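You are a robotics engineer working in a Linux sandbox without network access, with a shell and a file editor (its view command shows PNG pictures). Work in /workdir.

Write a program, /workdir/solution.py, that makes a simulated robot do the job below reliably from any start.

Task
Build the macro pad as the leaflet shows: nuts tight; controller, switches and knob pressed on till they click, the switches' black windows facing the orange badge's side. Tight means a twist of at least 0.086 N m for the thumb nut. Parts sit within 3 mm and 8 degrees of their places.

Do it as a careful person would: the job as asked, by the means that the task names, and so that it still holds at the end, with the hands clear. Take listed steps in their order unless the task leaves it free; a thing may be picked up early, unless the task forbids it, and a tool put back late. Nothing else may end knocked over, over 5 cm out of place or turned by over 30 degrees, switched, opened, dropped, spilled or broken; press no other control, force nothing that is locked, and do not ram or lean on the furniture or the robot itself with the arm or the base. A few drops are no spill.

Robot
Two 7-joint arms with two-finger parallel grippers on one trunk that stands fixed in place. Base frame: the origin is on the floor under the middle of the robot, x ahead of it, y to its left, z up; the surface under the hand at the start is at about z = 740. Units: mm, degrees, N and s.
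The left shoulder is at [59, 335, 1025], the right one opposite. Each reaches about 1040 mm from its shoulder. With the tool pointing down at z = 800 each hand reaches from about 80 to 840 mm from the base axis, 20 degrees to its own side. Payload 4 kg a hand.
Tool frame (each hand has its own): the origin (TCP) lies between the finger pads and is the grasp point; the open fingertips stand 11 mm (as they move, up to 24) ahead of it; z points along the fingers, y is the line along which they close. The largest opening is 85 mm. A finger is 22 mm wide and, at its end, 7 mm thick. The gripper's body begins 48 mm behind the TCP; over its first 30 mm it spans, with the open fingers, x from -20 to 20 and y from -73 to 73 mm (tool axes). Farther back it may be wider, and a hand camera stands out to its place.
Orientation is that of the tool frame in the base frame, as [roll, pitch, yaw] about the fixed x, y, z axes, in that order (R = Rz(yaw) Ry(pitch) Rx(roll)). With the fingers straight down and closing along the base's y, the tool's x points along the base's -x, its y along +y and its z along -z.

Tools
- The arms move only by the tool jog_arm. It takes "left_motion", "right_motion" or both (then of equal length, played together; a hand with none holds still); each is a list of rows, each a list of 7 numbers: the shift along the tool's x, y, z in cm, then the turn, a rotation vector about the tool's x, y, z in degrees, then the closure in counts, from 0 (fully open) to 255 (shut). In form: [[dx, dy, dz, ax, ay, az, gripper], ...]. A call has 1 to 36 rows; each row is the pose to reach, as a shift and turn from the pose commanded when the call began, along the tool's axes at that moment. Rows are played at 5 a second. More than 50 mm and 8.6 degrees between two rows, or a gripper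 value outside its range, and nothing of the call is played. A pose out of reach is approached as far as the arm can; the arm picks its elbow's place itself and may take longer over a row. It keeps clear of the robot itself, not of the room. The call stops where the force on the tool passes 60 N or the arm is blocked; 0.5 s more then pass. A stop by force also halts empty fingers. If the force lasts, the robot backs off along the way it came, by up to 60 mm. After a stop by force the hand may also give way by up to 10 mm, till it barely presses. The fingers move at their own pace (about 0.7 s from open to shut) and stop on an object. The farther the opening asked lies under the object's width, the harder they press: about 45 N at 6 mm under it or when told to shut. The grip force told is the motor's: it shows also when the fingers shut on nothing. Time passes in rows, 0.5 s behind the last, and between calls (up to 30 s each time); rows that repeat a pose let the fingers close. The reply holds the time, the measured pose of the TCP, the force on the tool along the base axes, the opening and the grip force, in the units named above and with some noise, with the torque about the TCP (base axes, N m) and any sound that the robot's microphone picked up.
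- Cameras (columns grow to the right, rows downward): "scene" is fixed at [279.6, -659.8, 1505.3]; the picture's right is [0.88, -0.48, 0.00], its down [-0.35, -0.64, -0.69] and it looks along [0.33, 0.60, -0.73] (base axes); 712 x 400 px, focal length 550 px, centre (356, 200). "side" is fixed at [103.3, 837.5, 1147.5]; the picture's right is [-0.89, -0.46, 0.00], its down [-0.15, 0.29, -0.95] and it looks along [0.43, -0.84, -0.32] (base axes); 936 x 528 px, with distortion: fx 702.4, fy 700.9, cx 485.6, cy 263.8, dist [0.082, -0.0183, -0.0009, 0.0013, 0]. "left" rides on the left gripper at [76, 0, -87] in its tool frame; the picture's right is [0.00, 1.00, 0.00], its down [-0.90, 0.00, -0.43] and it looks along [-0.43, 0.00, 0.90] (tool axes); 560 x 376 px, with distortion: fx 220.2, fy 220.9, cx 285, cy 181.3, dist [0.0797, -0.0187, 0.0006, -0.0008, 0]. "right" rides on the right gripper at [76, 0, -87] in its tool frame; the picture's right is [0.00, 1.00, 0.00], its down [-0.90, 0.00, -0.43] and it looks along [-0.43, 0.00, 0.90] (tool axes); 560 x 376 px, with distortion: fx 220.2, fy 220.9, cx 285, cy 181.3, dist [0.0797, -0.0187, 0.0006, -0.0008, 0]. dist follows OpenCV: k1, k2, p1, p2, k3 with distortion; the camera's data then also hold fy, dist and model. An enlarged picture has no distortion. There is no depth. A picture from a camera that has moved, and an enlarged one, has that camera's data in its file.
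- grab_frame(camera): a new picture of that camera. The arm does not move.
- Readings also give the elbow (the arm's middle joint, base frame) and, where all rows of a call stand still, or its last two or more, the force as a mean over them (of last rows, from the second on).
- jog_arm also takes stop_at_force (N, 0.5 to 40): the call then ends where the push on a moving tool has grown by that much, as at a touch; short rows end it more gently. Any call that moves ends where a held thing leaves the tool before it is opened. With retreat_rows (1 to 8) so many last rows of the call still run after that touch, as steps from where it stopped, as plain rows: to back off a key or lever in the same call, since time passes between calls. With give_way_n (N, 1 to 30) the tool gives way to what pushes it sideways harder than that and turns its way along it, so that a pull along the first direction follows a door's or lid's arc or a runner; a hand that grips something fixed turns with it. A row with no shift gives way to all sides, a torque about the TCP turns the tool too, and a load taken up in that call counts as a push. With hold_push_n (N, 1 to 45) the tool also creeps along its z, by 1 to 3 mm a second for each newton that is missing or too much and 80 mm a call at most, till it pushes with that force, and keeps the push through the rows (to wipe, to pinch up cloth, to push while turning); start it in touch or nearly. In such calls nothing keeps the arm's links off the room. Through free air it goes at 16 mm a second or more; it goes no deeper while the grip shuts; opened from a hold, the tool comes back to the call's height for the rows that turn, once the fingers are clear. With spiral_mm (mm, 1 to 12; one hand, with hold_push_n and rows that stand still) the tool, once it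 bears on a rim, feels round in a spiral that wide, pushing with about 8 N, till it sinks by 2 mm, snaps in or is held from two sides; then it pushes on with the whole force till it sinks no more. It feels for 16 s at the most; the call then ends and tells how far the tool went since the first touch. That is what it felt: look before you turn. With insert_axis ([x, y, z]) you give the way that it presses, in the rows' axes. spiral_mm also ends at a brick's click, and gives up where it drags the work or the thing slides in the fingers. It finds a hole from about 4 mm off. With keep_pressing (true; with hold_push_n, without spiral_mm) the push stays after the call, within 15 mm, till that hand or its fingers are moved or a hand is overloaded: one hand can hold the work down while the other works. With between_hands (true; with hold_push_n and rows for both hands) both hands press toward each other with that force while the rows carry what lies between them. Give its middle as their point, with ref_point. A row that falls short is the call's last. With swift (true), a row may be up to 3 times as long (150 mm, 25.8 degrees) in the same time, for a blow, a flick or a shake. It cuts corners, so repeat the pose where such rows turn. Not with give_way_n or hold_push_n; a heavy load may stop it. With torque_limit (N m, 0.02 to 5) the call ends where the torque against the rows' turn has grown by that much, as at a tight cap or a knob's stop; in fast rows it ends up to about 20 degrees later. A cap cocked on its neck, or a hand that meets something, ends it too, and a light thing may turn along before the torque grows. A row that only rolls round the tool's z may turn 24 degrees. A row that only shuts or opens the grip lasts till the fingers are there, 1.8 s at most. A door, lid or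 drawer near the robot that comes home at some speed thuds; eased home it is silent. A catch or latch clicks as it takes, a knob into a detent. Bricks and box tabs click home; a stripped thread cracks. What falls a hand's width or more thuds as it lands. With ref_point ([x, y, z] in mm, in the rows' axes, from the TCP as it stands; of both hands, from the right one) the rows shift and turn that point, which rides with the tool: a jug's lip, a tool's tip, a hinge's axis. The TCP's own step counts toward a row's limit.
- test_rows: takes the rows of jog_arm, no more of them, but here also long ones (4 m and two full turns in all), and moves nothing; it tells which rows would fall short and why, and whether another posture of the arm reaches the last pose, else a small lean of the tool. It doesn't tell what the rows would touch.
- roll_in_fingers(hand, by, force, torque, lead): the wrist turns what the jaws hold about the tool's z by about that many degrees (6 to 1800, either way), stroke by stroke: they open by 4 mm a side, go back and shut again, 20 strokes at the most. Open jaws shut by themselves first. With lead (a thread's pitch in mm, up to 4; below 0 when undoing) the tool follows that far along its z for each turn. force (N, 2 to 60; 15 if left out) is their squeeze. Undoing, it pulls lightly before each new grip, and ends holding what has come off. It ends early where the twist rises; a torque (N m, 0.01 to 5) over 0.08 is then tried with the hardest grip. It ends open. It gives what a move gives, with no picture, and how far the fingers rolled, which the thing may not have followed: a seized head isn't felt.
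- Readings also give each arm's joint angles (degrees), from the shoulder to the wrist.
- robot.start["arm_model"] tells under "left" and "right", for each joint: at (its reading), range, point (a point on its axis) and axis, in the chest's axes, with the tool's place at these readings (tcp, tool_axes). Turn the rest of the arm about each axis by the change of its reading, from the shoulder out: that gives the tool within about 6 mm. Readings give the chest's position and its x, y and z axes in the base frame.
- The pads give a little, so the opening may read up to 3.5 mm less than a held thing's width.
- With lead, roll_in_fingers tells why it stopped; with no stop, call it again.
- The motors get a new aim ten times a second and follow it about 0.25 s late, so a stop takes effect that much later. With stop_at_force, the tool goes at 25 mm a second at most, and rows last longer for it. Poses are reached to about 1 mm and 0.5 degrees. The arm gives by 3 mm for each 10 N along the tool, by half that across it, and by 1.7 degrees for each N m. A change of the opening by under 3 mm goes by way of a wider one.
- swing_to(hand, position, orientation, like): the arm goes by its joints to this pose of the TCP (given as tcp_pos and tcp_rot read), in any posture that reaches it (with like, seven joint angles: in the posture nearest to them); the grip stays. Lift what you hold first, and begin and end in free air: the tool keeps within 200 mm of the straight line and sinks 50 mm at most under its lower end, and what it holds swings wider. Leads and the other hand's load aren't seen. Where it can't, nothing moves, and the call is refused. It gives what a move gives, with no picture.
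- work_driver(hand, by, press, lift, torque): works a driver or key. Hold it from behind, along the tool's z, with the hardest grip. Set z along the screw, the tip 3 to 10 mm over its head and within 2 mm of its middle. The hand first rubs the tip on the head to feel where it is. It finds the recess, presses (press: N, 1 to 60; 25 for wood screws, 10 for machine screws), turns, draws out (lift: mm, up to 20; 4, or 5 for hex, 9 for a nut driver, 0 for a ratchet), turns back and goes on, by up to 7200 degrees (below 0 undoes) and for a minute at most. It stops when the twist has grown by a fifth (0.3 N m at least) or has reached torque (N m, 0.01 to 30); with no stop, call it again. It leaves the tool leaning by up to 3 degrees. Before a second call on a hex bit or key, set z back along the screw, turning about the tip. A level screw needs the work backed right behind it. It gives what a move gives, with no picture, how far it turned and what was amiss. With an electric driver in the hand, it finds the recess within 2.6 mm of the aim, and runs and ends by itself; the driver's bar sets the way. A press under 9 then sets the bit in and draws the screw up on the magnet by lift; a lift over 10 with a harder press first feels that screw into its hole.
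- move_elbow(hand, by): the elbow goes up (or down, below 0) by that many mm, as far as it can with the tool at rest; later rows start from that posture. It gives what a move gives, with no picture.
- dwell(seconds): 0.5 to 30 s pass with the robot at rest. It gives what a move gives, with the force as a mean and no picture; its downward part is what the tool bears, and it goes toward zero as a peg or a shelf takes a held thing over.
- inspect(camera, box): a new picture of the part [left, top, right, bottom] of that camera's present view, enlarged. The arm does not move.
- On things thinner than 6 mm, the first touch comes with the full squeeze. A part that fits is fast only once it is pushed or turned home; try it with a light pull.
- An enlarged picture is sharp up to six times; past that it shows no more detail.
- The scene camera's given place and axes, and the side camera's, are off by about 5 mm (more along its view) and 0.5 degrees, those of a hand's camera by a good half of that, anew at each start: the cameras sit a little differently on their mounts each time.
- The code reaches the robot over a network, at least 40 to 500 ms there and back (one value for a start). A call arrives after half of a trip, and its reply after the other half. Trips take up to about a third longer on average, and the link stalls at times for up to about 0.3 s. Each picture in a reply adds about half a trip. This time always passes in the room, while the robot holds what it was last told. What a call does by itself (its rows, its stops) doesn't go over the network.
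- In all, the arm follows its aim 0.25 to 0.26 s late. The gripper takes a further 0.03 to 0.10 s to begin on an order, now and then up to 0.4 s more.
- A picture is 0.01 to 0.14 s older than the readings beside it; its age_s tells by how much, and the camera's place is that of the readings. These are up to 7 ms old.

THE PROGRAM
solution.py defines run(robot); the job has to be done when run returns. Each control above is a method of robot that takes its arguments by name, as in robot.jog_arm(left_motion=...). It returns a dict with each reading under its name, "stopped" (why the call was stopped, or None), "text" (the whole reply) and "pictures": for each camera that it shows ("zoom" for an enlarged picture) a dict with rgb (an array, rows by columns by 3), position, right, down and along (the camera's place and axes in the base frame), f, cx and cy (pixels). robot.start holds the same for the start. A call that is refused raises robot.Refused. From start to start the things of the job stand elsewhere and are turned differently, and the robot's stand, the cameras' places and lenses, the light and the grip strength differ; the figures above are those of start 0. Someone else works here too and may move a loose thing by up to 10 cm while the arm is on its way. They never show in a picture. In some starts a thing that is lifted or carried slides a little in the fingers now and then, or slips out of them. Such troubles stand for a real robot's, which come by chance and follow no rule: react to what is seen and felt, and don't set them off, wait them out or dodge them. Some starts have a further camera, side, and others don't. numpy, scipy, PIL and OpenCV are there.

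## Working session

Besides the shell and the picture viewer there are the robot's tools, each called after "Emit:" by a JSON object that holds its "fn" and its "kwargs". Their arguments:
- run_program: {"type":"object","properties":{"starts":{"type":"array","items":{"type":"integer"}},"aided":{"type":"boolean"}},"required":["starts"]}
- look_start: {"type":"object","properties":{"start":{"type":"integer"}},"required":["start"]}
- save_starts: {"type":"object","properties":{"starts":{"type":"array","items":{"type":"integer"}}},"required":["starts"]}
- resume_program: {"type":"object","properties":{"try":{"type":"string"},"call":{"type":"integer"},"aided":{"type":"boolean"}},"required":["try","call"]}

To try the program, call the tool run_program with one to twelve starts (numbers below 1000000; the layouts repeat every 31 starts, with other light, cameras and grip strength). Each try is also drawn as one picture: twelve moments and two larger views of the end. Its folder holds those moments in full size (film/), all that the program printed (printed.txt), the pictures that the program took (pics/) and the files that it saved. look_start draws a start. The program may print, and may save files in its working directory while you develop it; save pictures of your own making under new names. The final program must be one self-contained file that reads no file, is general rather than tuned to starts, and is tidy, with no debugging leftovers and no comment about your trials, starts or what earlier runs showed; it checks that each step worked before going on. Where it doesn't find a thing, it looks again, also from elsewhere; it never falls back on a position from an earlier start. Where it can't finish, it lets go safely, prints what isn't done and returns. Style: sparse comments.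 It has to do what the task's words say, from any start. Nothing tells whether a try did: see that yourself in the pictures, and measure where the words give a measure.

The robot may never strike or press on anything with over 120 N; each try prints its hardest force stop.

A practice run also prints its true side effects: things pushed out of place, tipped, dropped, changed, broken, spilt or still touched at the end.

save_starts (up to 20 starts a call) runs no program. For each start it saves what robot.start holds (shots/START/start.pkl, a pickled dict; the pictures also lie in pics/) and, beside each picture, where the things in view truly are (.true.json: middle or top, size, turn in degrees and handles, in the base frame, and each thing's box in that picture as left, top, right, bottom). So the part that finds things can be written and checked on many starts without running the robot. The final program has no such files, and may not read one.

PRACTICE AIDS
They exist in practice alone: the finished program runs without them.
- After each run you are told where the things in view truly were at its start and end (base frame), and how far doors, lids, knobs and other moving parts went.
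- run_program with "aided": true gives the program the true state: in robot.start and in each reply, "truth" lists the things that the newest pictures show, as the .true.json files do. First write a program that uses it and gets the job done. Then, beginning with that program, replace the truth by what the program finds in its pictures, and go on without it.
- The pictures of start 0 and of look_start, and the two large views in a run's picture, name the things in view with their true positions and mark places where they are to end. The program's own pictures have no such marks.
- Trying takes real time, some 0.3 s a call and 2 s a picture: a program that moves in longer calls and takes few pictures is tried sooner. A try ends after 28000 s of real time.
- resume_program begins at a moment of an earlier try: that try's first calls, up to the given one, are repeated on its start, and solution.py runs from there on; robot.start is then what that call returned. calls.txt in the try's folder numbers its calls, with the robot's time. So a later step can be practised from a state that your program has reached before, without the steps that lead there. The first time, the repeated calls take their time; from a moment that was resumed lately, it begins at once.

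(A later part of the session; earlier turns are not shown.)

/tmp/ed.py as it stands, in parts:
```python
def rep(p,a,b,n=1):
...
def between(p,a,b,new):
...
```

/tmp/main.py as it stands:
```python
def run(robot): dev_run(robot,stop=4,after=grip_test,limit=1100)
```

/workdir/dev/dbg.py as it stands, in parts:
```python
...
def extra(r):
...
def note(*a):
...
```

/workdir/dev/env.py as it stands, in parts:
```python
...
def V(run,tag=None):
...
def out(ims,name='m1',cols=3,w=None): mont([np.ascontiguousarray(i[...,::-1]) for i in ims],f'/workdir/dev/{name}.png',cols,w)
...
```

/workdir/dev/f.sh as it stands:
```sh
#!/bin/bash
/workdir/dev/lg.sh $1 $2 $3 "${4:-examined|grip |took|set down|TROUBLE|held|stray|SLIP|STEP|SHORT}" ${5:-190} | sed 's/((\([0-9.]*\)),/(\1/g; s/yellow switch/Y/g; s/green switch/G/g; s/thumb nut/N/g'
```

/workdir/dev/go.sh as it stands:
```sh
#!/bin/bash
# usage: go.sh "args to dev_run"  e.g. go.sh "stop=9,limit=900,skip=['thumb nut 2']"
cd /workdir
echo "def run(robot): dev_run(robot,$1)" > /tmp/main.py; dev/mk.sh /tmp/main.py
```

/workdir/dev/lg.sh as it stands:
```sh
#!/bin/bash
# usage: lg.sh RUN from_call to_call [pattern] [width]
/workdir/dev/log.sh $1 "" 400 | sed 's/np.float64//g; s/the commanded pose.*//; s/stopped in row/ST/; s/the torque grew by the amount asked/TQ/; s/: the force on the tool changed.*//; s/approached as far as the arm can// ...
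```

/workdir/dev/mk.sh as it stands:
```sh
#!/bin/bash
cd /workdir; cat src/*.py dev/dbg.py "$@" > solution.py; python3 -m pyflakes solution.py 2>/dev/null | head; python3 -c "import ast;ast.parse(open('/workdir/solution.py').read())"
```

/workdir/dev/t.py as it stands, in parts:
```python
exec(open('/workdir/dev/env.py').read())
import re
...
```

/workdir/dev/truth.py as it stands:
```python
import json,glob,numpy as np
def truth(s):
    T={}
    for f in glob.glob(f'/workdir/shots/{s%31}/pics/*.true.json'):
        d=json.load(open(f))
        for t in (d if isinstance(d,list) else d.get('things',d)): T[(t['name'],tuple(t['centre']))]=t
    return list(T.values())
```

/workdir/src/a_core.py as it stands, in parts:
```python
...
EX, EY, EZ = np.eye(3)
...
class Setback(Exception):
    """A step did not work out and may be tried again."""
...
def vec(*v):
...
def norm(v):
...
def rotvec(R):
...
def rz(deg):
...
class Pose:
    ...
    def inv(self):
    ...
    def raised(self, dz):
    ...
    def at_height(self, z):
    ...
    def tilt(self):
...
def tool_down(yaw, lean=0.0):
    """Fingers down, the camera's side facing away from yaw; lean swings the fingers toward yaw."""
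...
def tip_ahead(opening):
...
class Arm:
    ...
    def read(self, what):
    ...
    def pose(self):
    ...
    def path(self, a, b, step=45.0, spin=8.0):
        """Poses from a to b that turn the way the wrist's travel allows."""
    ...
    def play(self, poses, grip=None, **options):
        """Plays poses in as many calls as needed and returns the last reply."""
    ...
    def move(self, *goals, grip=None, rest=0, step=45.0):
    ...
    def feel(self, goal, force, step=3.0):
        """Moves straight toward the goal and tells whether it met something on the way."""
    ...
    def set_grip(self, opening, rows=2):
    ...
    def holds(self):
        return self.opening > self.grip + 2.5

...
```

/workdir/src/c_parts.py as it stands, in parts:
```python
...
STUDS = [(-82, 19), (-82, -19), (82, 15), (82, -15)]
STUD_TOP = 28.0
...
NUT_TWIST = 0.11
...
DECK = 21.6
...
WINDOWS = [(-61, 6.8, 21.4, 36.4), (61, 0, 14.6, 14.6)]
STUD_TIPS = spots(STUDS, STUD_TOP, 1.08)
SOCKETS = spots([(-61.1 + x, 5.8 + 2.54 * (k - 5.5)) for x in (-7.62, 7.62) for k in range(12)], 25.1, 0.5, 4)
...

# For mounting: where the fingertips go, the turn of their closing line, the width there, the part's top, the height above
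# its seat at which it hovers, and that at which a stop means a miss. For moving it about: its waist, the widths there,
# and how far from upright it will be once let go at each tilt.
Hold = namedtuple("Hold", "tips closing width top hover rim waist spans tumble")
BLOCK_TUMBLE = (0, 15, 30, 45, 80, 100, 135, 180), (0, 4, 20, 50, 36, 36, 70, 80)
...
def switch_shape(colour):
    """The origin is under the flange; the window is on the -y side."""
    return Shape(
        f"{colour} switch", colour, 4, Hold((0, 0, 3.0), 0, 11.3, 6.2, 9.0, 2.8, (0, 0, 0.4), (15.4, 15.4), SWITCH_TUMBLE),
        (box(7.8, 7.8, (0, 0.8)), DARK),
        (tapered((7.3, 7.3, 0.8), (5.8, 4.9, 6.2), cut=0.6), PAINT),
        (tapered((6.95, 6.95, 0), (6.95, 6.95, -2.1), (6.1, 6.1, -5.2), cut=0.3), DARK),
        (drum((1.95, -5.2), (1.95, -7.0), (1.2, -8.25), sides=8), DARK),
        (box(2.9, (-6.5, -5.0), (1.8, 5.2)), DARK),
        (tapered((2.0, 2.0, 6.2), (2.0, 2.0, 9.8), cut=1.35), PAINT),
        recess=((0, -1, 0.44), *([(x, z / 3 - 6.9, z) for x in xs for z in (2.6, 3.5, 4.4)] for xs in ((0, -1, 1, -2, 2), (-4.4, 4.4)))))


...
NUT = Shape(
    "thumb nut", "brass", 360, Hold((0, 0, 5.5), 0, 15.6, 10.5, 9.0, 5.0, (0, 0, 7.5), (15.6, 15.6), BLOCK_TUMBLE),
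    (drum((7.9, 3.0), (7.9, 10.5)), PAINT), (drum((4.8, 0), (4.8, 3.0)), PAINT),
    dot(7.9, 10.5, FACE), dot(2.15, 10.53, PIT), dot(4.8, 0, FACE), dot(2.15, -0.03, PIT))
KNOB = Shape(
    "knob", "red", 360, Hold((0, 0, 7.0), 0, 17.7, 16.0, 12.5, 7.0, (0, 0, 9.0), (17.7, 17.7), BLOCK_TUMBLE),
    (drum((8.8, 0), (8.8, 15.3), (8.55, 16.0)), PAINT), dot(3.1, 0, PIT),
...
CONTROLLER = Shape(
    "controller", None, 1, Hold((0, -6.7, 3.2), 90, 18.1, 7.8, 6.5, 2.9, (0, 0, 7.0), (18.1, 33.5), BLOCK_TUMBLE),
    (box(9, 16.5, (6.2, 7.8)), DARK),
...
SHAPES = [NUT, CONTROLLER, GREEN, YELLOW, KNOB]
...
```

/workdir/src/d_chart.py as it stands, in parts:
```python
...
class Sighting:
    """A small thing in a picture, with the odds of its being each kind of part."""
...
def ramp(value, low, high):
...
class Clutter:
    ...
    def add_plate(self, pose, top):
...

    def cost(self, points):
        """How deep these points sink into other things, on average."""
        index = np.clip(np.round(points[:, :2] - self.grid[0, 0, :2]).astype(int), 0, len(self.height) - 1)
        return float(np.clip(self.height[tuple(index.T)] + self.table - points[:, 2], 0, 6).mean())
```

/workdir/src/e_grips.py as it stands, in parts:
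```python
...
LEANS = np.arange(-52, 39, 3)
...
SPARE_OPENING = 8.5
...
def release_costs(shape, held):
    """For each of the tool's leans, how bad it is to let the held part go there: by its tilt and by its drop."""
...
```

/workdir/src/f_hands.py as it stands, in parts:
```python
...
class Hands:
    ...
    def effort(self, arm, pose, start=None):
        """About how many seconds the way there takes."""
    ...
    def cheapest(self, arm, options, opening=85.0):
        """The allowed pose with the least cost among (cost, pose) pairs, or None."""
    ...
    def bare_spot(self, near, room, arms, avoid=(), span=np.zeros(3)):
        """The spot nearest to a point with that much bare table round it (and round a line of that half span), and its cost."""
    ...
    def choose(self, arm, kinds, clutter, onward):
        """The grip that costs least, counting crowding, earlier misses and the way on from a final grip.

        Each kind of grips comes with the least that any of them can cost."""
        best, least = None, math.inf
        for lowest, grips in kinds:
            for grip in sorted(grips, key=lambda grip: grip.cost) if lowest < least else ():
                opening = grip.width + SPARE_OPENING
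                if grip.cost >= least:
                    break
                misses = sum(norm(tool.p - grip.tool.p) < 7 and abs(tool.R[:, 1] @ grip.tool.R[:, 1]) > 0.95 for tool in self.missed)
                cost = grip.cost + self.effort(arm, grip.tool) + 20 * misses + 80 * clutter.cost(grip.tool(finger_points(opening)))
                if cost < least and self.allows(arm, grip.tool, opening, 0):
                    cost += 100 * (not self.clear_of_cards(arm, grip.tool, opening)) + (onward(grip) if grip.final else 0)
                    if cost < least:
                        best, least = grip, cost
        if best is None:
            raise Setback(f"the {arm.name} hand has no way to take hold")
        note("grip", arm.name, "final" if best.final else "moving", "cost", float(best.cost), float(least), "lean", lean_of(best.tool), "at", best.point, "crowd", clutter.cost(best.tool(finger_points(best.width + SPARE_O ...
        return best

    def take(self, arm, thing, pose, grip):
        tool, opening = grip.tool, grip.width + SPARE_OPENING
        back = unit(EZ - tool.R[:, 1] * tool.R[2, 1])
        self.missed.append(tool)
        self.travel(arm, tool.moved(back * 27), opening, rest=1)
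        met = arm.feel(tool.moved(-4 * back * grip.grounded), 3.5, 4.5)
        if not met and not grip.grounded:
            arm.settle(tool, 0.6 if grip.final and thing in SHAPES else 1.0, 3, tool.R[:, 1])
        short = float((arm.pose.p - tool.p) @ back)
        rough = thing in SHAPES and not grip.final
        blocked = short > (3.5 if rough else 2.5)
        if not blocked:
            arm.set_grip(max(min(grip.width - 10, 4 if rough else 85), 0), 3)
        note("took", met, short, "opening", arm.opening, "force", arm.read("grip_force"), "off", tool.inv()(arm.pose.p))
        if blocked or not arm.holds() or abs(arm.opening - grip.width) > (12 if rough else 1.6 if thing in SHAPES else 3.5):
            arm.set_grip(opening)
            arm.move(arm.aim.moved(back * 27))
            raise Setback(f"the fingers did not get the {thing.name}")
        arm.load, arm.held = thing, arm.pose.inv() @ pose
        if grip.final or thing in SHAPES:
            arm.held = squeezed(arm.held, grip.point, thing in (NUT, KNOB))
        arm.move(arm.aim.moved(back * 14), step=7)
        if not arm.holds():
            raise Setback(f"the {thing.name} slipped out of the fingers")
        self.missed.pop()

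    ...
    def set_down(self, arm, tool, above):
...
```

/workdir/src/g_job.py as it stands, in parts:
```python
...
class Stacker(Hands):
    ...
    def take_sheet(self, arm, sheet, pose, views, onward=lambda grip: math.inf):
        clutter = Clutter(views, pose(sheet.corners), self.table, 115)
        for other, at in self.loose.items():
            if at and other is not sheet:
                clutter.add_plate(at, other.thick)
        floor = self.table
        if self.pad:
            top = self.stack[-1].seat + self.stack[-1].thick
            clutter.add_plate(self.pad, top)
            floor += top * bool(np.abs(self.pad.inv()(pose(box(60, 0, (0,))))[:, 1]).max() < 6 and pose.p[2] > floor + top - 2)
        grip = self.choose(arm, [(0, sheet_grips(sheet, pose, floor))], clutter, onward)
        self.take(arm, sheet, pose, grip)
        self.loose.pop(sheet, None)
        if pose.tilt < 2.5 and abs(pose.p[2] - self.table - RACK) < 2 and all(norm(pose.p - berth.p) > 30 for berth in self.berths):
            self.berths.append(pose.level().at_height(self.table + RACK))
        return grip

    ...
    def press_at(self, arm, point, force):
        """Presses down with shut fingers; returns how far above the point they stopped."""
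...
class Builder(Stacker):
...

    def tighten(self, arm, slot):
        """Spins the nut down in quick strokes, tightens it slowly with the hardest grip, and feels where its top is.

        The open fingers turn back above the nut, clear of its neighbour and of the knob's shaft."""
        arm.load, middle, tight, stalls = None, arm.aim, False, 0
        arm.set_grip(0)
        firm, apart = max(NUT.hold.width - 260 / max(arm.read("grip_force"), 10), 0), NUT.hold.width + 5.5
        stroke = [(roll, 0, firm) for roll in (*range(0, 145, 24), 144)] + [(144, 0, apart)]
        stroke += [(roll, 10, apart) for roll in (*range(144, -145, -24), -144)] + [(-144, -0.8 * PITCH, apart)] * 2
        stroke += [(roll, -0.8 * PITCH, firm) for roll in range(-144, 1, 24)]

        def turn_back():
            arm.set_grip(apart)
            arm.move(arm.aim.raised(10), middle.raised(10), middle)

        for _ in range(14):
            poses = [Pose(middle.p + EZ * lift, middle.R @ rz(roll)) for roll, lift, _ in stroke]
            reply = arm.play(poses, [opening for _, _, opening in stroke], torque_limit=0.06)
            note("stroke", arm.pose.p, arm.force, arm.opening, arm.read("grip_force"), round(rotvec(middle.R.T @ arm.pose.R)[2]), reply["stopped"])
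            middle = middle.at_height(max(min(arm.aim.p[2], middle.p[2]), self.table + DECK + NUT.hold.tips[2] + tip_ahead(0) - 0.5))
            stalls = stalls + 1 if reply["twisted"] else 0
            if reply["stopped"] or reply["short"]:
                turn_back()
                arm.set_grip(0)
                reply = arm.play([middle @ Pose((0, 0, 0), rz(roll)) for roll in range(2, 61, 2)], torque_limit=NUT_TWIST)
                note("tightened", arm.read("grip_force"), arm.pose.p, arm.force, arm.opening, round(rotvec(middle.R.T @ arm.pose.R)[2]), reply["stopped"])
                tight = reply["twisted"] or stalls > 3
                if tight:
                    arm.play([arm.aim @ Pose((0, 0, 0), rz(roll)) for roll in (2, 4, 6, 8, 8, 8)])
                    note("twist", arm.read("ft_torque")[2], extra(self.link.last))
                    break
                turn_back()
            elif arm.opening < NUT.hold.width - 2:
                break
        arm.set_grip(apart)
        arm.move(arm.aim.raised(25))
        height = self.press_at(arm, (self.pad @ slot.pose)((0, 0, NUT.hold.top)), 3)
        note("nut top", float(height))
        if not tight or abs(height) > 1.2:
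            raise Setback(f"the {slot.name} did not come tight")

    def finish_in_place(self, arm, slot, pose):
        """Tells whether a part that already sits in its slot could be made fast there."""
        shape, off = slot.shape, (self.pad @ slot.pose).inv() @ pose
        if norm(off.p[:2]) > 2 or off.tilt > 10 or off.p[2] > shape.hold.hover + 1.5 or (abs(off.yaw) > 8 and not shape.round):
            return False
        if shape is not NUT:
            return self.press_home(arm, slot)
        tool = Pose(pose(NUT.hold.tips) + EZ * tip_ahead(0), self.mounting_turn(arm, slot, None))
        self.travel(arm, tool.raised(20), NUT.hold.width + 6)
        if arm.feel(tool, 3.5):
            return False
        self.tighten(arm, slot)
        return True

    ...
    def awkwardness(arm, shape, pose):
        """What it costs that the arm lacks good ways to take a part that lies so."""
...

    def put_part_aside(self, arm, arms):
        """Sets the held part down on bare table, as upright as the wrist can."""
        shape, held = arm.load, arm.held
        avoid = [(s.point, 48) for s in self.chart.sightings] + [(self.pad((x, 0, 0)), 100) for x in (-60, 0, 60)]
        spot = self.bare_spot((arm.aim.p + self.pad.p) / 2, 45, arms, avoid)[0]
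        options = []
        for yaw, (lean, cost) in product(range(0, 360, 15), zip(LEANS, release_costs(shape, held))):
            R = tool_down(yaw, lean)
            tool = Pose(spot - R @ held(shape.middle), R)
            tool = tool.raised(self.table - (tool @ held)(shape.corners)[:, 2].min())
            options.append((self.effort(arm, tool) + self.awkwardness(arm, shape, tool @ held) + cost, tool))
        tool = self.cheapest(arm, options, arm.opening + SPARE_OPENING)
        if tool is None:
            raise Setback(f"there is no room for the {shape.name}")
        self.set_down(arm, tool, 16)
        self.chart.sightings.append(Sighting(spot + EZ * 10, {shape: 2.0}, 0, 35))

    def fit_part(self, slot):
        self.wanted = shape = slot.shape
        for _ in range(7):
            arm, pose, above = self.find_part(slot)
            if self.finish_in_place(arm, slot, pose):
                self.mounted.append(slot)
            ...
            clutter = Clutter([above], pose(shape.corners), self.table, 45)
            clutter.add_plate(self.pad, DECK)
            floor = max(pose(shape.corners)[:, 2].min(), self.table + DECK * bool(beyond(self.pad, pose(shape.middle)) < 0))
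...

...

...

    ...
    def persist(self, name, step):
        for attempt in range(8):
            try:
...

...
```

```bash
cd /workdir && dev/f.sh 030_start3 540 700 "examined|grip |took|set down|TROUBLE|held|SLIP|STEP|SHORT|pressed" 170; echo; dev/f.sh 030_start9 690 790 "" 170; echo; dev/f.sh 030_start11 360 410 "" 170;  dev/f.sh 030_start11 790 860 "" 170
```

```text
[541 1183s] examined [ 482.56 -193.7 749.9 ] [(0.89 'G')] <[ 482.92 -193.89 747.53] tilt 0.0 yaw 16.1> views 153
[541 1183s] grip right final cost 0.0 5.91 lean 0.0 at [0. 0. 3.] crowd 0.0
[544 1194s] took False -0.03 opening 11.2 force 39.9 off [-0.64 0.12 -0.27]
[547 1200s] held [-0.18 -0.05 -0. ] tilt 0.79 score 0.65 agree 0.51 view 155
[549 1202s] SLIP heard: thud | ST 3 (right hand): the held thing left the tool; the c [[357.7, 443.9, 929.8], [399.8, -34.7, 807.1]]
[549 1202s] SOUND heard: thud | ST 3 (right hand): the held thing left the tool; 
[549 1202s] TROUBLE the G slipped out of the fingers
[579 1241s] examined [385.65 -4.01 767.5 ] [(0.83 'G')] <[385.39 -10.89 767.21] tilt 161.8 yaw 137.1> views 172
[579 1241s] grip left moving cost 73.73 80.76 lean 30.0 at [0. 0. 0.4] crowd 0.06
[582 1251s] took False -0.73 opening 14.1 force 32.1 off [0.05 0.13 0.46]
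[585 1258s] set down 1.4 lean 37.0 opening 14.1
[591 1266s] examined [ 380.38 -158.76 749.9 ] [(0.82 'G'), (0.21 'Y')] <[ 380.41 -158.78 748.88] tilt 138.5 yaw 90.5> views 174
[591 1266s] grip left moving cost 64.0 64.28 lean 0.03 at [0. 0. 0.4] crowd 0.0
[594 1276s] took False -0.3 opening 15.7 force 39.3 off [ 0.35 -0.42 0.7 ]
[597 1281s] set down 0.27 lean 25.0 opening 15.7
[603 1289s] examined [ 382.01 -158.24 749.9 ] [(0.85 'G'), (0.19 'Y')] <[ 381.76 -158.15 747.46] tilt 111.0 yaw 89.3> views 176
[603 1289s] grip left moving cost 40.48 41.82 lean 30.0 at [0. 0. 0.4] crowd 0.0
[606 1300s] took False -0.05 opening 15.7 force 40.1 off [ 0.45 -0.05 0.26]
[609 1305s] set down -0.14 lean 23.0 opening 15.7
[615 1312s] examined [ 380.23 -158.37 749.9 ] [(0.86 'G'), (0.12 'Y')] <[ 379.94 -158.38 747.18] tilt 110.9 yaw 105.4> views 178
[615 1312s] grip left moving cost 40.52 41.6 lean 30.0 at [0. 0. 0.4] crowd 0.0
[618 1323s] took False -0.83 opening 15.6 force 38.0 off [-0.09 0.58 0.78]
[621 1328s] set down 0.11 lean 23.0 opening 15.6
[627 1336s] examined [ 380.49 -158.27 749.9 ] [(0.84 'G'), (0.18 'Y')] <[ 380.1 -158.13 747.45] tilt 110.7 yaw 119.1> views 180
[627 1336s] grip left moving cost 40.47 41.28 lean 30.0 at [0. 0. 0.4] crowd 0.0
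[630 1346s] took False 0.11 opening 15.6 force 40.0 off [-0.44 0.24 -0.1 ]
[634 1357s] set down -0.2 lean 23.0 opening 15.6
[640 1364s] examined [ 379.83 -158.22 749.9 ] [(0.88 'G'), (0.19 'Y')] <[ 379.98 -158.18 747.33] tilt 111.1 yaw -75.8> views 182
[640 1364s] grip left moving cost 45.22 45.54 lean 31.27 at [0. 0. 0.4] crowd 0.0
[643 1375s] took False -0.44 opening 16.3 force 39.6 off [0.04 0.29 0.24]
[646 1381s] set down 0.89 lean 23.0 opening 16.3
[652 1389s] examined [ 380.57 -159.28 749.9 ] [(0.85 'G'), (0.14 'Y')] <[ 380.91 -159.3 747.88] tilt 110.7 yaw -59.7> views 184
[652 1389s] grip left moving cost 45.22 45.72 lean 31.28 at [0. 0. 0.4] crowd 0.0
[655 1400s] took False -0.18 opening 16.4 force 39.8 off [-0.31 0.69 0.27]
[658 1406s] set down 0.59 lean 26.0 opening 15.8
[660 1408s] TROUBLE the G 2 did not go into its place
[691 1452s] examined [ 379.41 -159.33 749.9 ] [(0.88 'G'), (0.2 'Y')] <[ 379.82 -159.1 747.44] tilt 110.8 yaw -47.3> views 201
[691 1452s] grip left moving cost 44.84 49.58 lean 31.04 at [0. 0. 0.4] crowd 0.0
[695 1469s] took False -0.39 opening 16.3 force 40.0 off [ 0.36 0.25 -0.12]
[699 1480s] set down 0.32 lean 52.0 opening 16.3

[692 1445s] STEP 23 Y 7 call 692
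[697 1457s] examined [ 543.41 -371.81 749.9 ] [(0.86 'Y'), (0.17 'G')] <[ 544.41 -372.47 748.06] tilt 117.2 yaw 141.0> views 148
[697 1457s] grip right moving cost 46.34 56.79 lean 38.83 at [0. 0. 0.4] crowd 0.1
[700 1470s] took True 2.94 opening 5.0 force 0.0 off [-1.13 -0.8 -2.51]
[702 1472s] TROUBLE the fingers did not get the Y
[734 1522s] examined [ 550.52 -369.75 749.9 ] [(0.87 'Y')] <[ 545.02 -366.63 747.88] tilt 117.5 yaw 157.5> views 165
[734 1522s] grip right moving cost 40.44 59.51 lean 38.0 at [0. 0. 0.4] crowd 0.21
[736 1533s] took True 6.99 opening 23.5 force 0.0 off [-4.41 -0.39 -5.42]
[738 1535s] TROUBLE the fingers did not get the Y
[770 1583s] examined [ 550.83 -369.15 749.9 ] [(0.86 'Y')] <[ 544.94 -366.58 748.13] tilt 117.6 yaw 156.5> views 182
[770 1583s] grip right moving cost 67.04 71.94 lean 42.05 at [0. 0. 0.4] crowd 0.03
[773 1593s] took False -0.27 opening 16.8 force 21.9 off [-0.42 -0.51 0.3 ]
[776 1602s] set down 4.54 lean 46.0 opening 16.8
[782 1610s] examined [ 491.09 -210.97 749.9 ] [(0.86 'Y'), (0.19 'G')] <[ 490.75 -209.66 746.96] tilt 118.1 yaw 115.2> views 184
[782 1610s] grip right moving cost 63.64 65.26 lean 0.28 at [0. 0. 0.4] crowd 0.0
[785 1621s] took False -0.5 opening 15.4 force 22.0 off [ 0.76 -0.09 0.5 ]
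[788 1626s] set down 0.83 lean 7.0 opening 15.4

[360 798s] STEP 12 N 3 call 360
[364 805s] examined [ 465. -358.84 749.7 ] [(0.93 'N')] <[ 465.2 -359.11 739.82] tilt 0.2 yaw 1.8> views 93
[364 805s] grip right final cost 0.0 1.79 lean 0.0 at [0. 0. 5.5] crowd 0.0
[367 812s] took False -0.37 opening 5.3 force 0.0 off [-0.12 0.23 0.57]
[369 814s] TROUBLE the fingers did not get the N
[399 862s] examined [ 416.84 -341.94 749.7 ] [(0.93 'N')] <[ 417.15 -341.79 739.65] tilt 0.2 yaw 2.3> views 110
[399 862s] grip right moving cost 28.51 28.99 lean 12.0 at [0. 0. 7.5] crowd 0.0
[402 869s] took False -0.7 opening 16.1 force 29.6 off [ 0.17 -0.36 0.65]
[405 875s] set down 0.22 lean 13.0 opening 16.1
[790 1729s] took False -0.13 opening 11.6 force 29.8 off [ 0.45 -0. 0.13]
[793 1736s] held [-0.46 -0.05 -0.02] tilt 0.32 score 0.97 agree 0.96 view 172
[814 1769s] STEP 24 Y 8 call 814
[814 1769s] TROUBLE no Y is in sight
[845 1822s] examined [ 450.59 -418.06 749.7 ] [(0.9 'Y'), (0.14 'G')] <[ 446.93 -418. 747.92] tilt 110.4 yaw 106.1> views 189
[845 1822s] grip right moving cost 73.73 78.39 lean 20.73 at [0. 0. 0.4] crowd 0.04
[848 1837s] took True -0.04 opening 16.3 force 29.9 off [ 2.48 0.48 -1.49]
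[851 1844s] set down 1.5 lean 17.0 opening 16.3
[857 1852s] examined [ 445.25 -252.95 749.7 ] [(0.89 'Y'), (0.25 'G')] <[ 445.23 -253.43 747.12] tilt 109.1 yaw 175.1> views 191
[857 1852s] grip right moving cost 39.72 42.32 lean 30.0 at [0. 0. 0.4] crowd 0.0
```

```bash
cd /workdir/dev && cat > /tmp/e.py <<'E'
import sys; sys.path.insert(0,'/workdir/dev')
from ed import *
rep('c_parts','''# For mounting: where the fingertips go, the turn of their closing line, the width there, the part's top, the height above
# its seat at which it hovers, and that at which a stop means a miss. For moving it about: its waist, the widths there,
# and how far from upright it will be once let go at each tilt.
Hold = namedtuple("Hold", "tips closing width top hover rim waist spans tumble")''','''# For mounting: where the fingertips go, the turn of their closing line, the width there, how far under it they aim, the
# part's top, the height above its seat at which it hovers, and that at which a stop means a miss. For moving it about:
# its waist, the widths there, and how far from upright it will be once let go at each tilt.
Hold = namedtuple("Hold", "tips closing width squeeze top hover rim waist spans tumble")''')
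rep('c_parts','''    """The origin is under the flange; the window is on the -y side."""''','''    """The origin is under the flange; the window is on the -y side. A hard squeeze would shoot the tapered top out."""''')
rep('c_parts','Hold((0, 0, 3.0), 0, 11.3, 6.2,','Hold((0, 0, 2.8), 0, 11.5, 2.4, 6.2,')
rep('c_parts','Hold((0, 0, 5.5), 0, 15.6, 10.5,','Hold((0, 0, 5.5), 0, 15.6, 10, 10.5,')
rep('c_parts','Hold((0, 0, 7.0), 0, 17.7, 16.0,','Hold((0, 0, 7.0), 0, 17.7, 10, 16.0,')
rep('c_parts','Hold((0, -6.7, 3.2), 90, 18.1, 7.8,','Hold((0, -6.7, 3.2), 90, 18.1, 10, 7.8,')
rep('a_core','''        return self.opening > self.grip + 2.5''','''        return self.opening > max(self.grip + 0.4, 2.5) and self.read("grip_force") > 2''')
rep('f_hands','''            arm.set_grip(max(min(grip.width - 10, 4 if rough else 85), 0), 3)''','''            arm.set_grip(np.clip(grip.width - 10, 0, 4) if rough else grip.width - (thing.hold.squeeze if thing in SHAPES else 10), 3)''')
rep('f_hands','''                misses = sum(norm(tool.p - grip.tool.p) < 7 and abs(tool.R[:, 1] @ grip.tool.R[:, 1]) > 0.95 for tool in self.missed)''',
'''                misses = sum(ramp(-norm(tool.p - grip.tool.p), -28, -6) for tool in self.missed if abs(tool.R[:, 1] @ grip.tool.R[:, 1]) > 0.95)''')
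rep('d_chart','''    def cost(self, points):''','''    def add_pad(self, pad, top):
        self.add_plate(pad, top)
        for x, y, half_x, half_y, height in POSTS:
            inside = (np.abs(pad.inv()(self.grid)[..., :2] - (x, y)) < (half_x + 2, half_y + 2)).all(-1)
            self.height[inside] = np.maximum(self.height[inside], height)

    def cost(self, points):''')
rep('c_parts','''STUD_TIPS = spots''','''POSTS = [(*stud, 2, 2, STUD_TOP) for stud in STUDS] + [(61, 0, 3, 3, 34.8), (-61.1, 5.8, 9, 15, 25.1)]
STUD_TIPS = spots''')
rep('g_job','clutter.add_plate(self.pad, top)','clutter.add_pad(self.pad, top)')
rep('g_job','clutter.add_plate(self.pad, DECK)','clutter.add_pad(self.pad, DECK)')
rep('g_job','for attempt in range(8):','for attempt in range(12):')
between('g_job','    def tighten(self, arm, slot):','    def finish_in_place','''    def tighten(self, arm, slot):
        """Spins the nut down in quick strokes, tightens it slowly with the hardest grip, and feels where its top is.

        The open fingers turn back above the nut, clear of its neighbour and of the knob's shaft. They close as low
        as the controller's sockets let them."""
        arm.load, tight, stalls = None, False, 0
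        middle = arm.aim.at_height(self.table + DECK + (4.7 if slot.pose.p[0] < 0 else 3.2) + tip_ahead(0))
        arm.set_grip(0)
        firm, apart = max(NUT.hold.width - 260 / max(arm.read("grip_force"), 10), 0), NUT.hold.width + 6.5
        for _ in range(14):
            high = arm.aim.p[2] - middle.p[2]
            stroke = [(roll, high, firm) for roll in (*range(0, 145, 24), 144)] + [(144, high, apart)]
            stroke += [(roll, 12.5, apart) for roll in (*range(144, -145, -24), -144)] + [(-144, 0, apart)] * 3
            stroke += [(roll, 0, firm) for roll in range(-144, 1, 24)]
            poses = [Pose(middle.p + EZ * lift, middle.R @ rz(roll)) for roll, lift, _ in stroke]
            reply = arm.play(poses, [opening for _, _, opening in stroke], torque_limit=0.06)
            note("stroke", arm.pose.p, arm.force, arm.opening, arm.read("grip_force"), round(rotvec(middle.R.T @ arm.pose.R)[2]), reply["stopped"])
            stalls = stalls + 1 if reply["twisted"] else 0
            if arm.opening < NUT.hold.width - 2:
                break
            if reply["stopped"] or reply["short"]:
                if not self.regrip_nut(arm, middle, apart):
                    break
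                reply = arm.play([middle @ Pose((0, 0, 0), rz(roll)) for roll in range(2, 61, 2)], torque_limit=NUT_TWIST)
                note("tightened", arm.read("grip_force"), arm.pose.p, arm.force, arm.opening, round(rotvec(middle.R.T @ arm.pose.R)[2]), reply["stopped"])
                tight = arm.opening > NUT.hold.width - 2 and (reply["twisted"] or stalls > 3)
                if tight:
                    arm.play([arm.aim @ Pose((0, 0, 0), rz(roll)) for roll in (2, 4, 6, 8, 8, 8)])
                    note("twist", arm.read("ft_torque")[2], extra(self.link.last))
                if tight or not self.regrip_nut(arm, middle, apart):
                    break
        arm.set_grip(apart)
        arm.move(arm.aim.raised(25))
        height = self.press_at(arm, (self.pad @ slot.pose)((0, 0, NUT.hold.top)), 3)
        note("nut top", float(height))
        if not tight or abs(height) > 1.2:
            raise Setback(f"the {slot.name} did not come tight")

    @staticmethod
    def regrip_nut(arm, tool, apart):
        """Lets go of the nut, turns back above it and tells whether the hardest grip got it again."""
        arm.set_grip(apart)
        arm.move(arm.aim.raised(12.5), tool.raised(12.5))
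        if arm.feel(tool, 6, 4.2):
            return False
        arm.set_grip(0)
        return arm.opening > NUT.hold.width - 2

''')
between('g_job','    def put_part_aside(self, arm, arms):','    def fit_part','''    def put_part_aside(self, arm, arms):
        """Sets the held part down on bare table, as upright as the wrist can."""
        shape, held = arm.load, arm.held
        avoid = [(s.point, 48) for s in self.chart.sightings] + [(self.pad((x, 0, 0)), 100) for x in (-60, 0, 60)]
        costs, options, tool = release_costs(shape, held), [], None
        for near in ((arm.aim.p + self.pad.p) / 2, vec(580, 60 * arm.side, 0), vec(520, 220 * arm.side, 0), vec(480, -60 * arm.side, 0)):
            spot, crowd = self.bare_spot(near, 45, arms, avoid)
            for yaw, (lean, cost) in product(range(0, 360, 15), zip(LEANS, costs)):
                R = tool_down(yaw, lean)
                way = Pose(spot - R @ held(shape.middle), R)
                way = way.raised(self.table - (way @ held)(shape.corners)[:, 2].min())
                options.append((self.effort(arm, way) + self.awkwardness(arm, shape, way @ held) + cost + crowd / 100, way))
            tool = self.cheapest(arm, options, arm.opening + SPARE_OPENING)
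            if any(way is tool and cost < costs.min() + 16 for cost, way in options):
                break
        if tool is None:
            raise Setback(f"there is no room for the {shape.name}")
        self.set_down(arm, tool, 16)
        self.chart.sightings.append(Sighting(vec(*(tool @ held)(shape.middle)[:2], self.table + 10), {shape: 2.0}, 0, 35))

''')
E
python3 /tmp/e.py; cd ..; grep -n "def ramp" -A3 src/*.py; grep -n "PITCH" src/*.py; cat dev/ed.py; sed -n '/def tighten/,/def finish_in_place/p' src/g_job.py | tail -8
```

```text
src/d_chart.py:25:def ramp(value, low, high):
src/d_chart.py-26-    return float(np.clip((value - low) / (high - low), 0, 1))
src/d_chart.py-27-
src/d_chart.py-28-
src/c_parts.py:7:PITCH = 0.7
src/g_job.py:496:        stroke += [(roll, 10, apart) for roll in (*range(144, -145, -24), -144)] + [(-144, -0.8 * PITCH, apart)] * 2
src/g_job.py:497:        stroke += [(roll, -0.8 * PITCH, firm) for roll in range(-144, 1, 24)]
def rep(p,a,b,n=1):
    p='/workdir/src/'+p; s=open(p).read()
    assert s.count(a)>=1,(p,a)
    assert n==0 or s.count(a)==n,(p,a,s.count(a))
    open(p,'w').write(s.replace(a,b))
def between(p,a,b,new):
    p='/workdir/src/'+p; s=open(p).read()
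    i=s.index(a); j=s.index(b,i+1)
    open(p,'w').write(s[:i]+new+s[j:])
        arm.set_grip(apart)
        arm.move(arm.aim.raised(25))
        height = self.press_at(arm, (self.pad @ slot.pose)((0, 0, NUT.hold.top)), 3)
        note("nut top", float(height))
        if not tight or abs(height) > 1.2:
            raise Setback(f"the {slot.name} did not come tight")

    def finish_in_place(self, arm, slot, pose):Traceback (most recent call last):
  File "/tmp/e.py", line 3, in <module>
    rep('c_parts','''# For mounting: where the fingertips go, the turn of their closing line, the width there, the part's top, the height above
    ~~~^^^^^^^^^^^^^^^^^^^^^^^^^^^^^^^^^^^^^^^^^^^^^^^^^^^^^^^^^^^^^^^^^^^^^^^^^^^^^^^^^^^^^^^^^^^^^^^^^^^^^^^^^^^^^^^^^^^^^^^^^^^^^^^^^^^^^^^^
    # its seat at which it hovers, and that at which a stop means a miss. For moving it about: its waist, the widths there,
    ^^^^^^^^^^^^^^^^^^^^^^^^^^^^^^^^^^^^^^^^^^^^^^^^^^^^^^^^^^^^^^^^^^^^^^^^^^^^^^^^^^^^^^^^^^^^^^^^^^^^^^^^^^^^^^^^^^^^^^^
    ...<3 lines>...
    # its waist, the widths there, and how far from upright it will be once let go at each tilt.
    ^^^^^^^^^^^^^^^^^^^^^^^^^^^^^^^^^^^^^^^^^^^^^^^^^^^^^^^^^^^^^^^^^^^^^^^^^^^^^^^^^^^^^^^^^^^^
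    Hold = namedtuple("Hold", "tips closing width squeeze top hover rim waist spans tumble")''')
    ^^^^^^^^^^^^^^^^^^^^^^^^^^^^^^^^^^^^^^^^^^^^^^^^^^^^^^^^^^^^^^^^^^^^^^^^^^^^^^^^^^^^^^^^^^^^
  File "/workdir/dev/ed.py", line 2, in rep
    p='/workdir/src/'+p; s=open(p).read()
                           ~~~~^^^
FileNotFoundError: [Errno 2] No such file or directory: '/workdir/src/c_parts'
```

```bash
cd /workdir/dev && sed -i "s/^    p='\/workdir\/src\/'+p; /    p='\/workdir\/src\/'+p.replace('.py','')+'.py'; /" ed.py && python3 /tmp/e.py && cd .. && sed -i '/^PITCH = 0.7/d' src/c_parts.py
cat dev/mock.py | head -30; timeout 500 python3 dev/mock.py 5 9 2>&1 | tail -5
```

```text
import sys,os
os.chdir('/tmp')
exec(open('/workdir/dev/env.py').read())
from truth import truth
class Mock:
    class Refused(Exception): pass
    def __init__(s,n):
        s.start=pickle.load(open(f'/workdir/shots/{n%31}/start.pkl','rb')); s.r={k:v for k,v in s.start.items() if k!='pictures'}
        s.pose={h:Pose(s.r[h+'_tcp_pos'],Rotation.from_euler('xyz',s.r[h+'_tcp_rot'],degrees=True).as_matrix()) for h in('left','right')}
        s.r['right_joint angles']=s.r['left_joint angles']=[0,30,0,90,0,70,17]; s.width=0; s.job=None; s.tw={}; s.bad=0
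    def jog_arm(s,**k):
        for h in ('left','right'):
            rows=k.get(h+'_motion')
            if not rows: continue
            assert len(rows)<=36
            arm=next(a for a in s.job.arms if a.name==h)
            prev=s.pose[h]; base=prev
            for r in rows:
                q=base@Pose(vec(*r[:3])*10,turn(r[3:6]))
                assert norm(q.p-prev.p)<50 and norm(rotvec(q.R@prev.R.T))<(24.01 if 'torque_limit' in k else 8.6),(norm(q.p-prev.p),norm(rotvec(q.R@prev.R.T)))
                t=arm.twist(q); t0=s.tw.get(h,t); t=t0+wrap(t-t0); s.tw[h]=t
                st=norm(q.p-q.R[:,2]*WRIST-arm.shoulder); b=angle(arm.limbs(q)[1],EZ)
                if not -9<t<335 or st>729 or not 12<b<118: s.bad+=1; print('   BAD',h,q.p,round(t),round(st),round(b))
                prev=q
            s.pose[h]=q; s.r[h+'_tcp_pos']=q.p.tolist(); s.r[h+'_tcp_rot']=Rotation.from_matrix(q.R).as_euler('xyz',degrees=True).tolist()
            s.r[h+'_opening']=max((255-r[6])/3,s.width if s.width else 0)
        s.r['time']+=len(rows or k['left_motion'])/5+.8
        return {**s.r,'stopped':'x' if k.get('stop_at_force') in(3,) or k.get('torque_limit')==NUT_TWIST or ('torque_limit' in k and np.random.rand()<.3) else None,'text':'heard: snap' if k.get('stop_at_force')==8 else 'the torque grew' if k.get('torque_limit')==NUT_TWIST else ''}
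    def inspect(s,camera,box):
        s.r['time']+=2
    def take2(arm,thing,pose,grip): m.width=grip.width; take(arm,thing,pose,grip)
                                                        ~~~~^^^^^^^^^^^^^^^^^^^^^
  File "/workdir/src/f_hands.py", line 198, in take
    raise Setback(f"the fingers did not get the {thing.name}")
Setback: the fingers did not get the bottom frame
```

```bash
cd /workdir && sed -i "s/^            s.r\[h+'_opening'\]=max((255-r\[6\])\/3,s.width if s.width else 0)/&; s.r[h+'_grip_force']=20*(s.r[h+'_opening']>(255-r[6])\/3+.3)/" dev/mock.py && timeout 550 python3 dev/mock.py 5 9 2>&1 | tail -8 | cut -c1-200
```

```text
[1084 1212s] grip right final cost 0.0 4.3 lean 0.0 at [0. 0. 7.] crowd 0.0
[1087 1222s] took False 0.0 opening 17.7 force 20 off [ 0. -0. -0.]
[1090 1226s] held [-0.  0.  0.] tilt 0.0 score 0.9 agree 0.0 view 220
[1091 1226s] slot knob <[0. 0. 0.] tilt 0.0 yaw 0.0> 1.0 view 221
[1091 1226s] marks [0. 0. 0.] 1.0
[1094 1236s]    SOUND heard: snap
[1094 1236s] pressed 8 [ 0. -0. -8.] [-0.3  0.3  0.7]
RESULT 9 time 1242.000000000003 bad 0
```

```bash
cd /workdir && cat > dev/t.py <<'E'
exec(open('/workdir/dev/env.py').read())
ims=[]
for r in sys.argv[1:]:
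    vs=[v for v in V(r) if 'view_along' in v.tag][-3:]
    ims+=[(255*(v.rgb/255.)**.8).astype(np.uint8) for v in vs]
out(ims,cols=3,w=560)
E
cp dev/t.py dev/ends.py; python3 dev/ends.py 030_start9 030_start3 030_start11; ls runs/030_start9/film | tail -4; ls start0/pics; ls /workdir
```

```text
08_1050s.png
09_1296s.png
10_1516s.png
11_1856s.png
000_left.json
000_left.png
000_right.json
000_right.png
000_scene.json
000_scene.png
000_side.json
000_side.png
dev
pics
runs
shots
solution.py
src
start0
```

View /workdir/dev/m1.png

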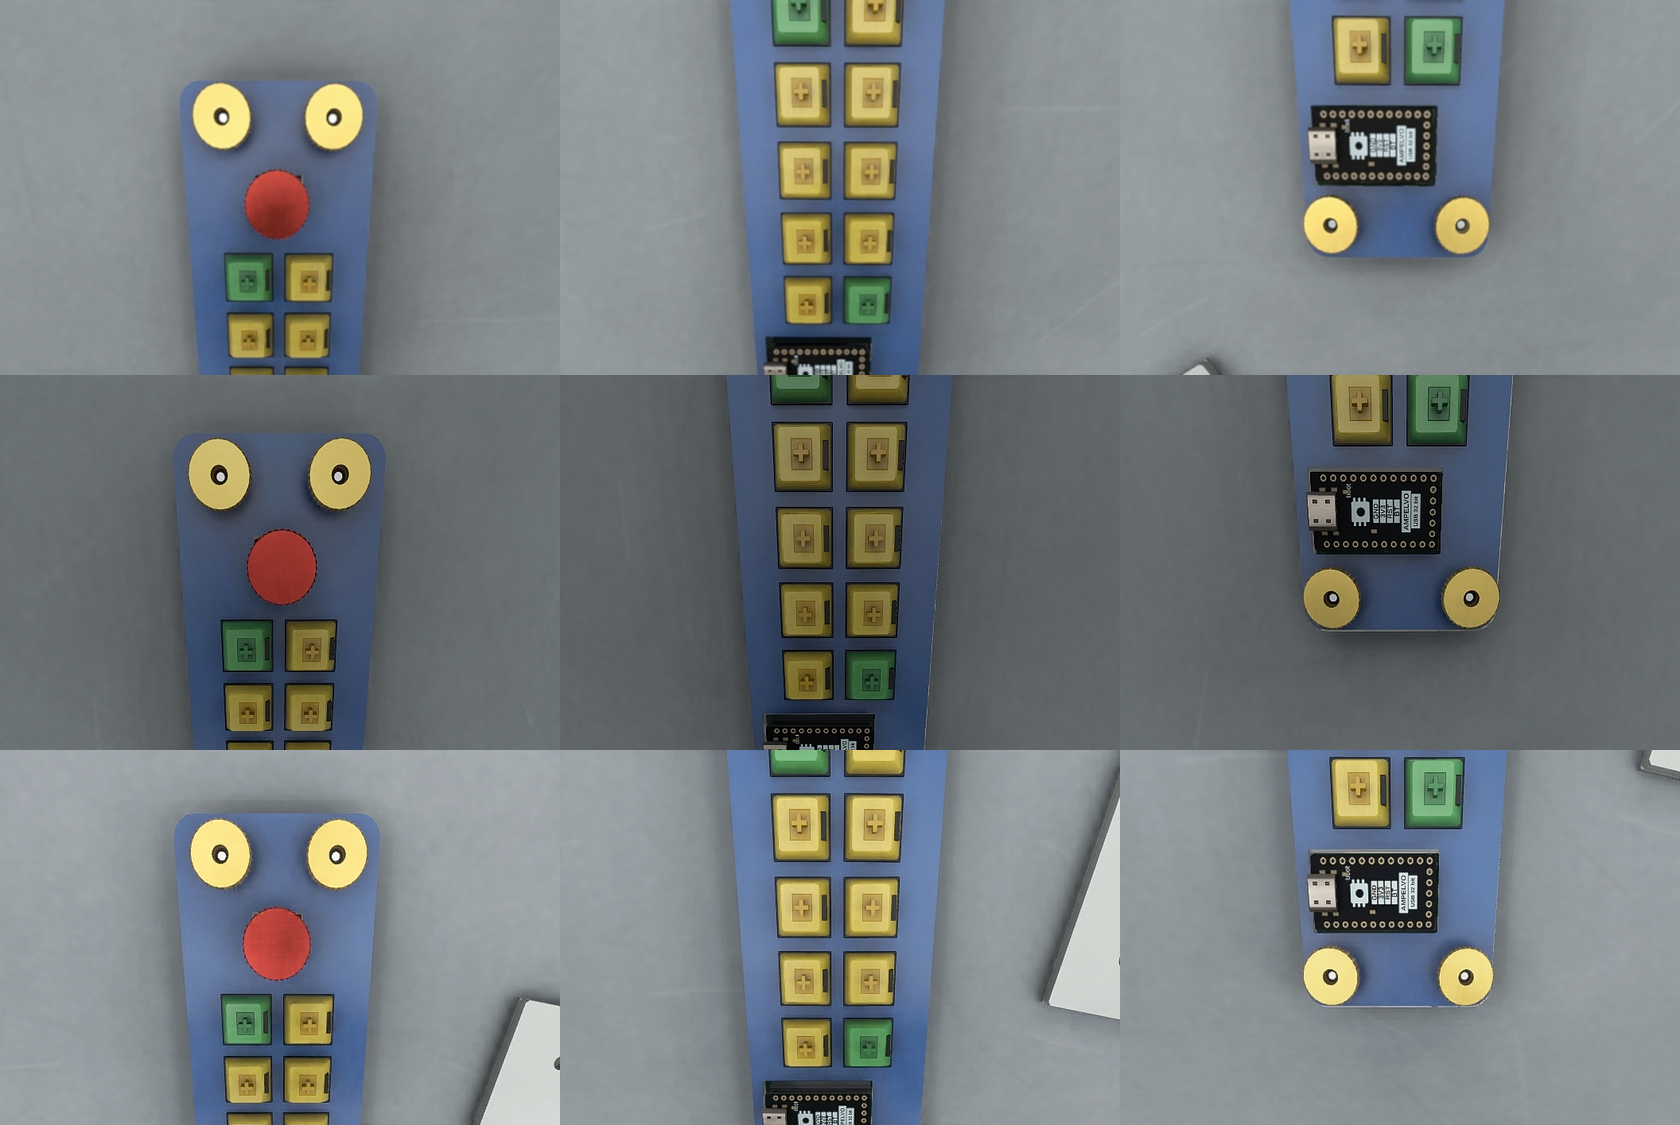

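```bash
cd /workdir && dev/go.sh "limit=3000" && python3 -c "import ast;ast.parse(open('/workdir/solution.py').read())"
```

```text
(no output)
```

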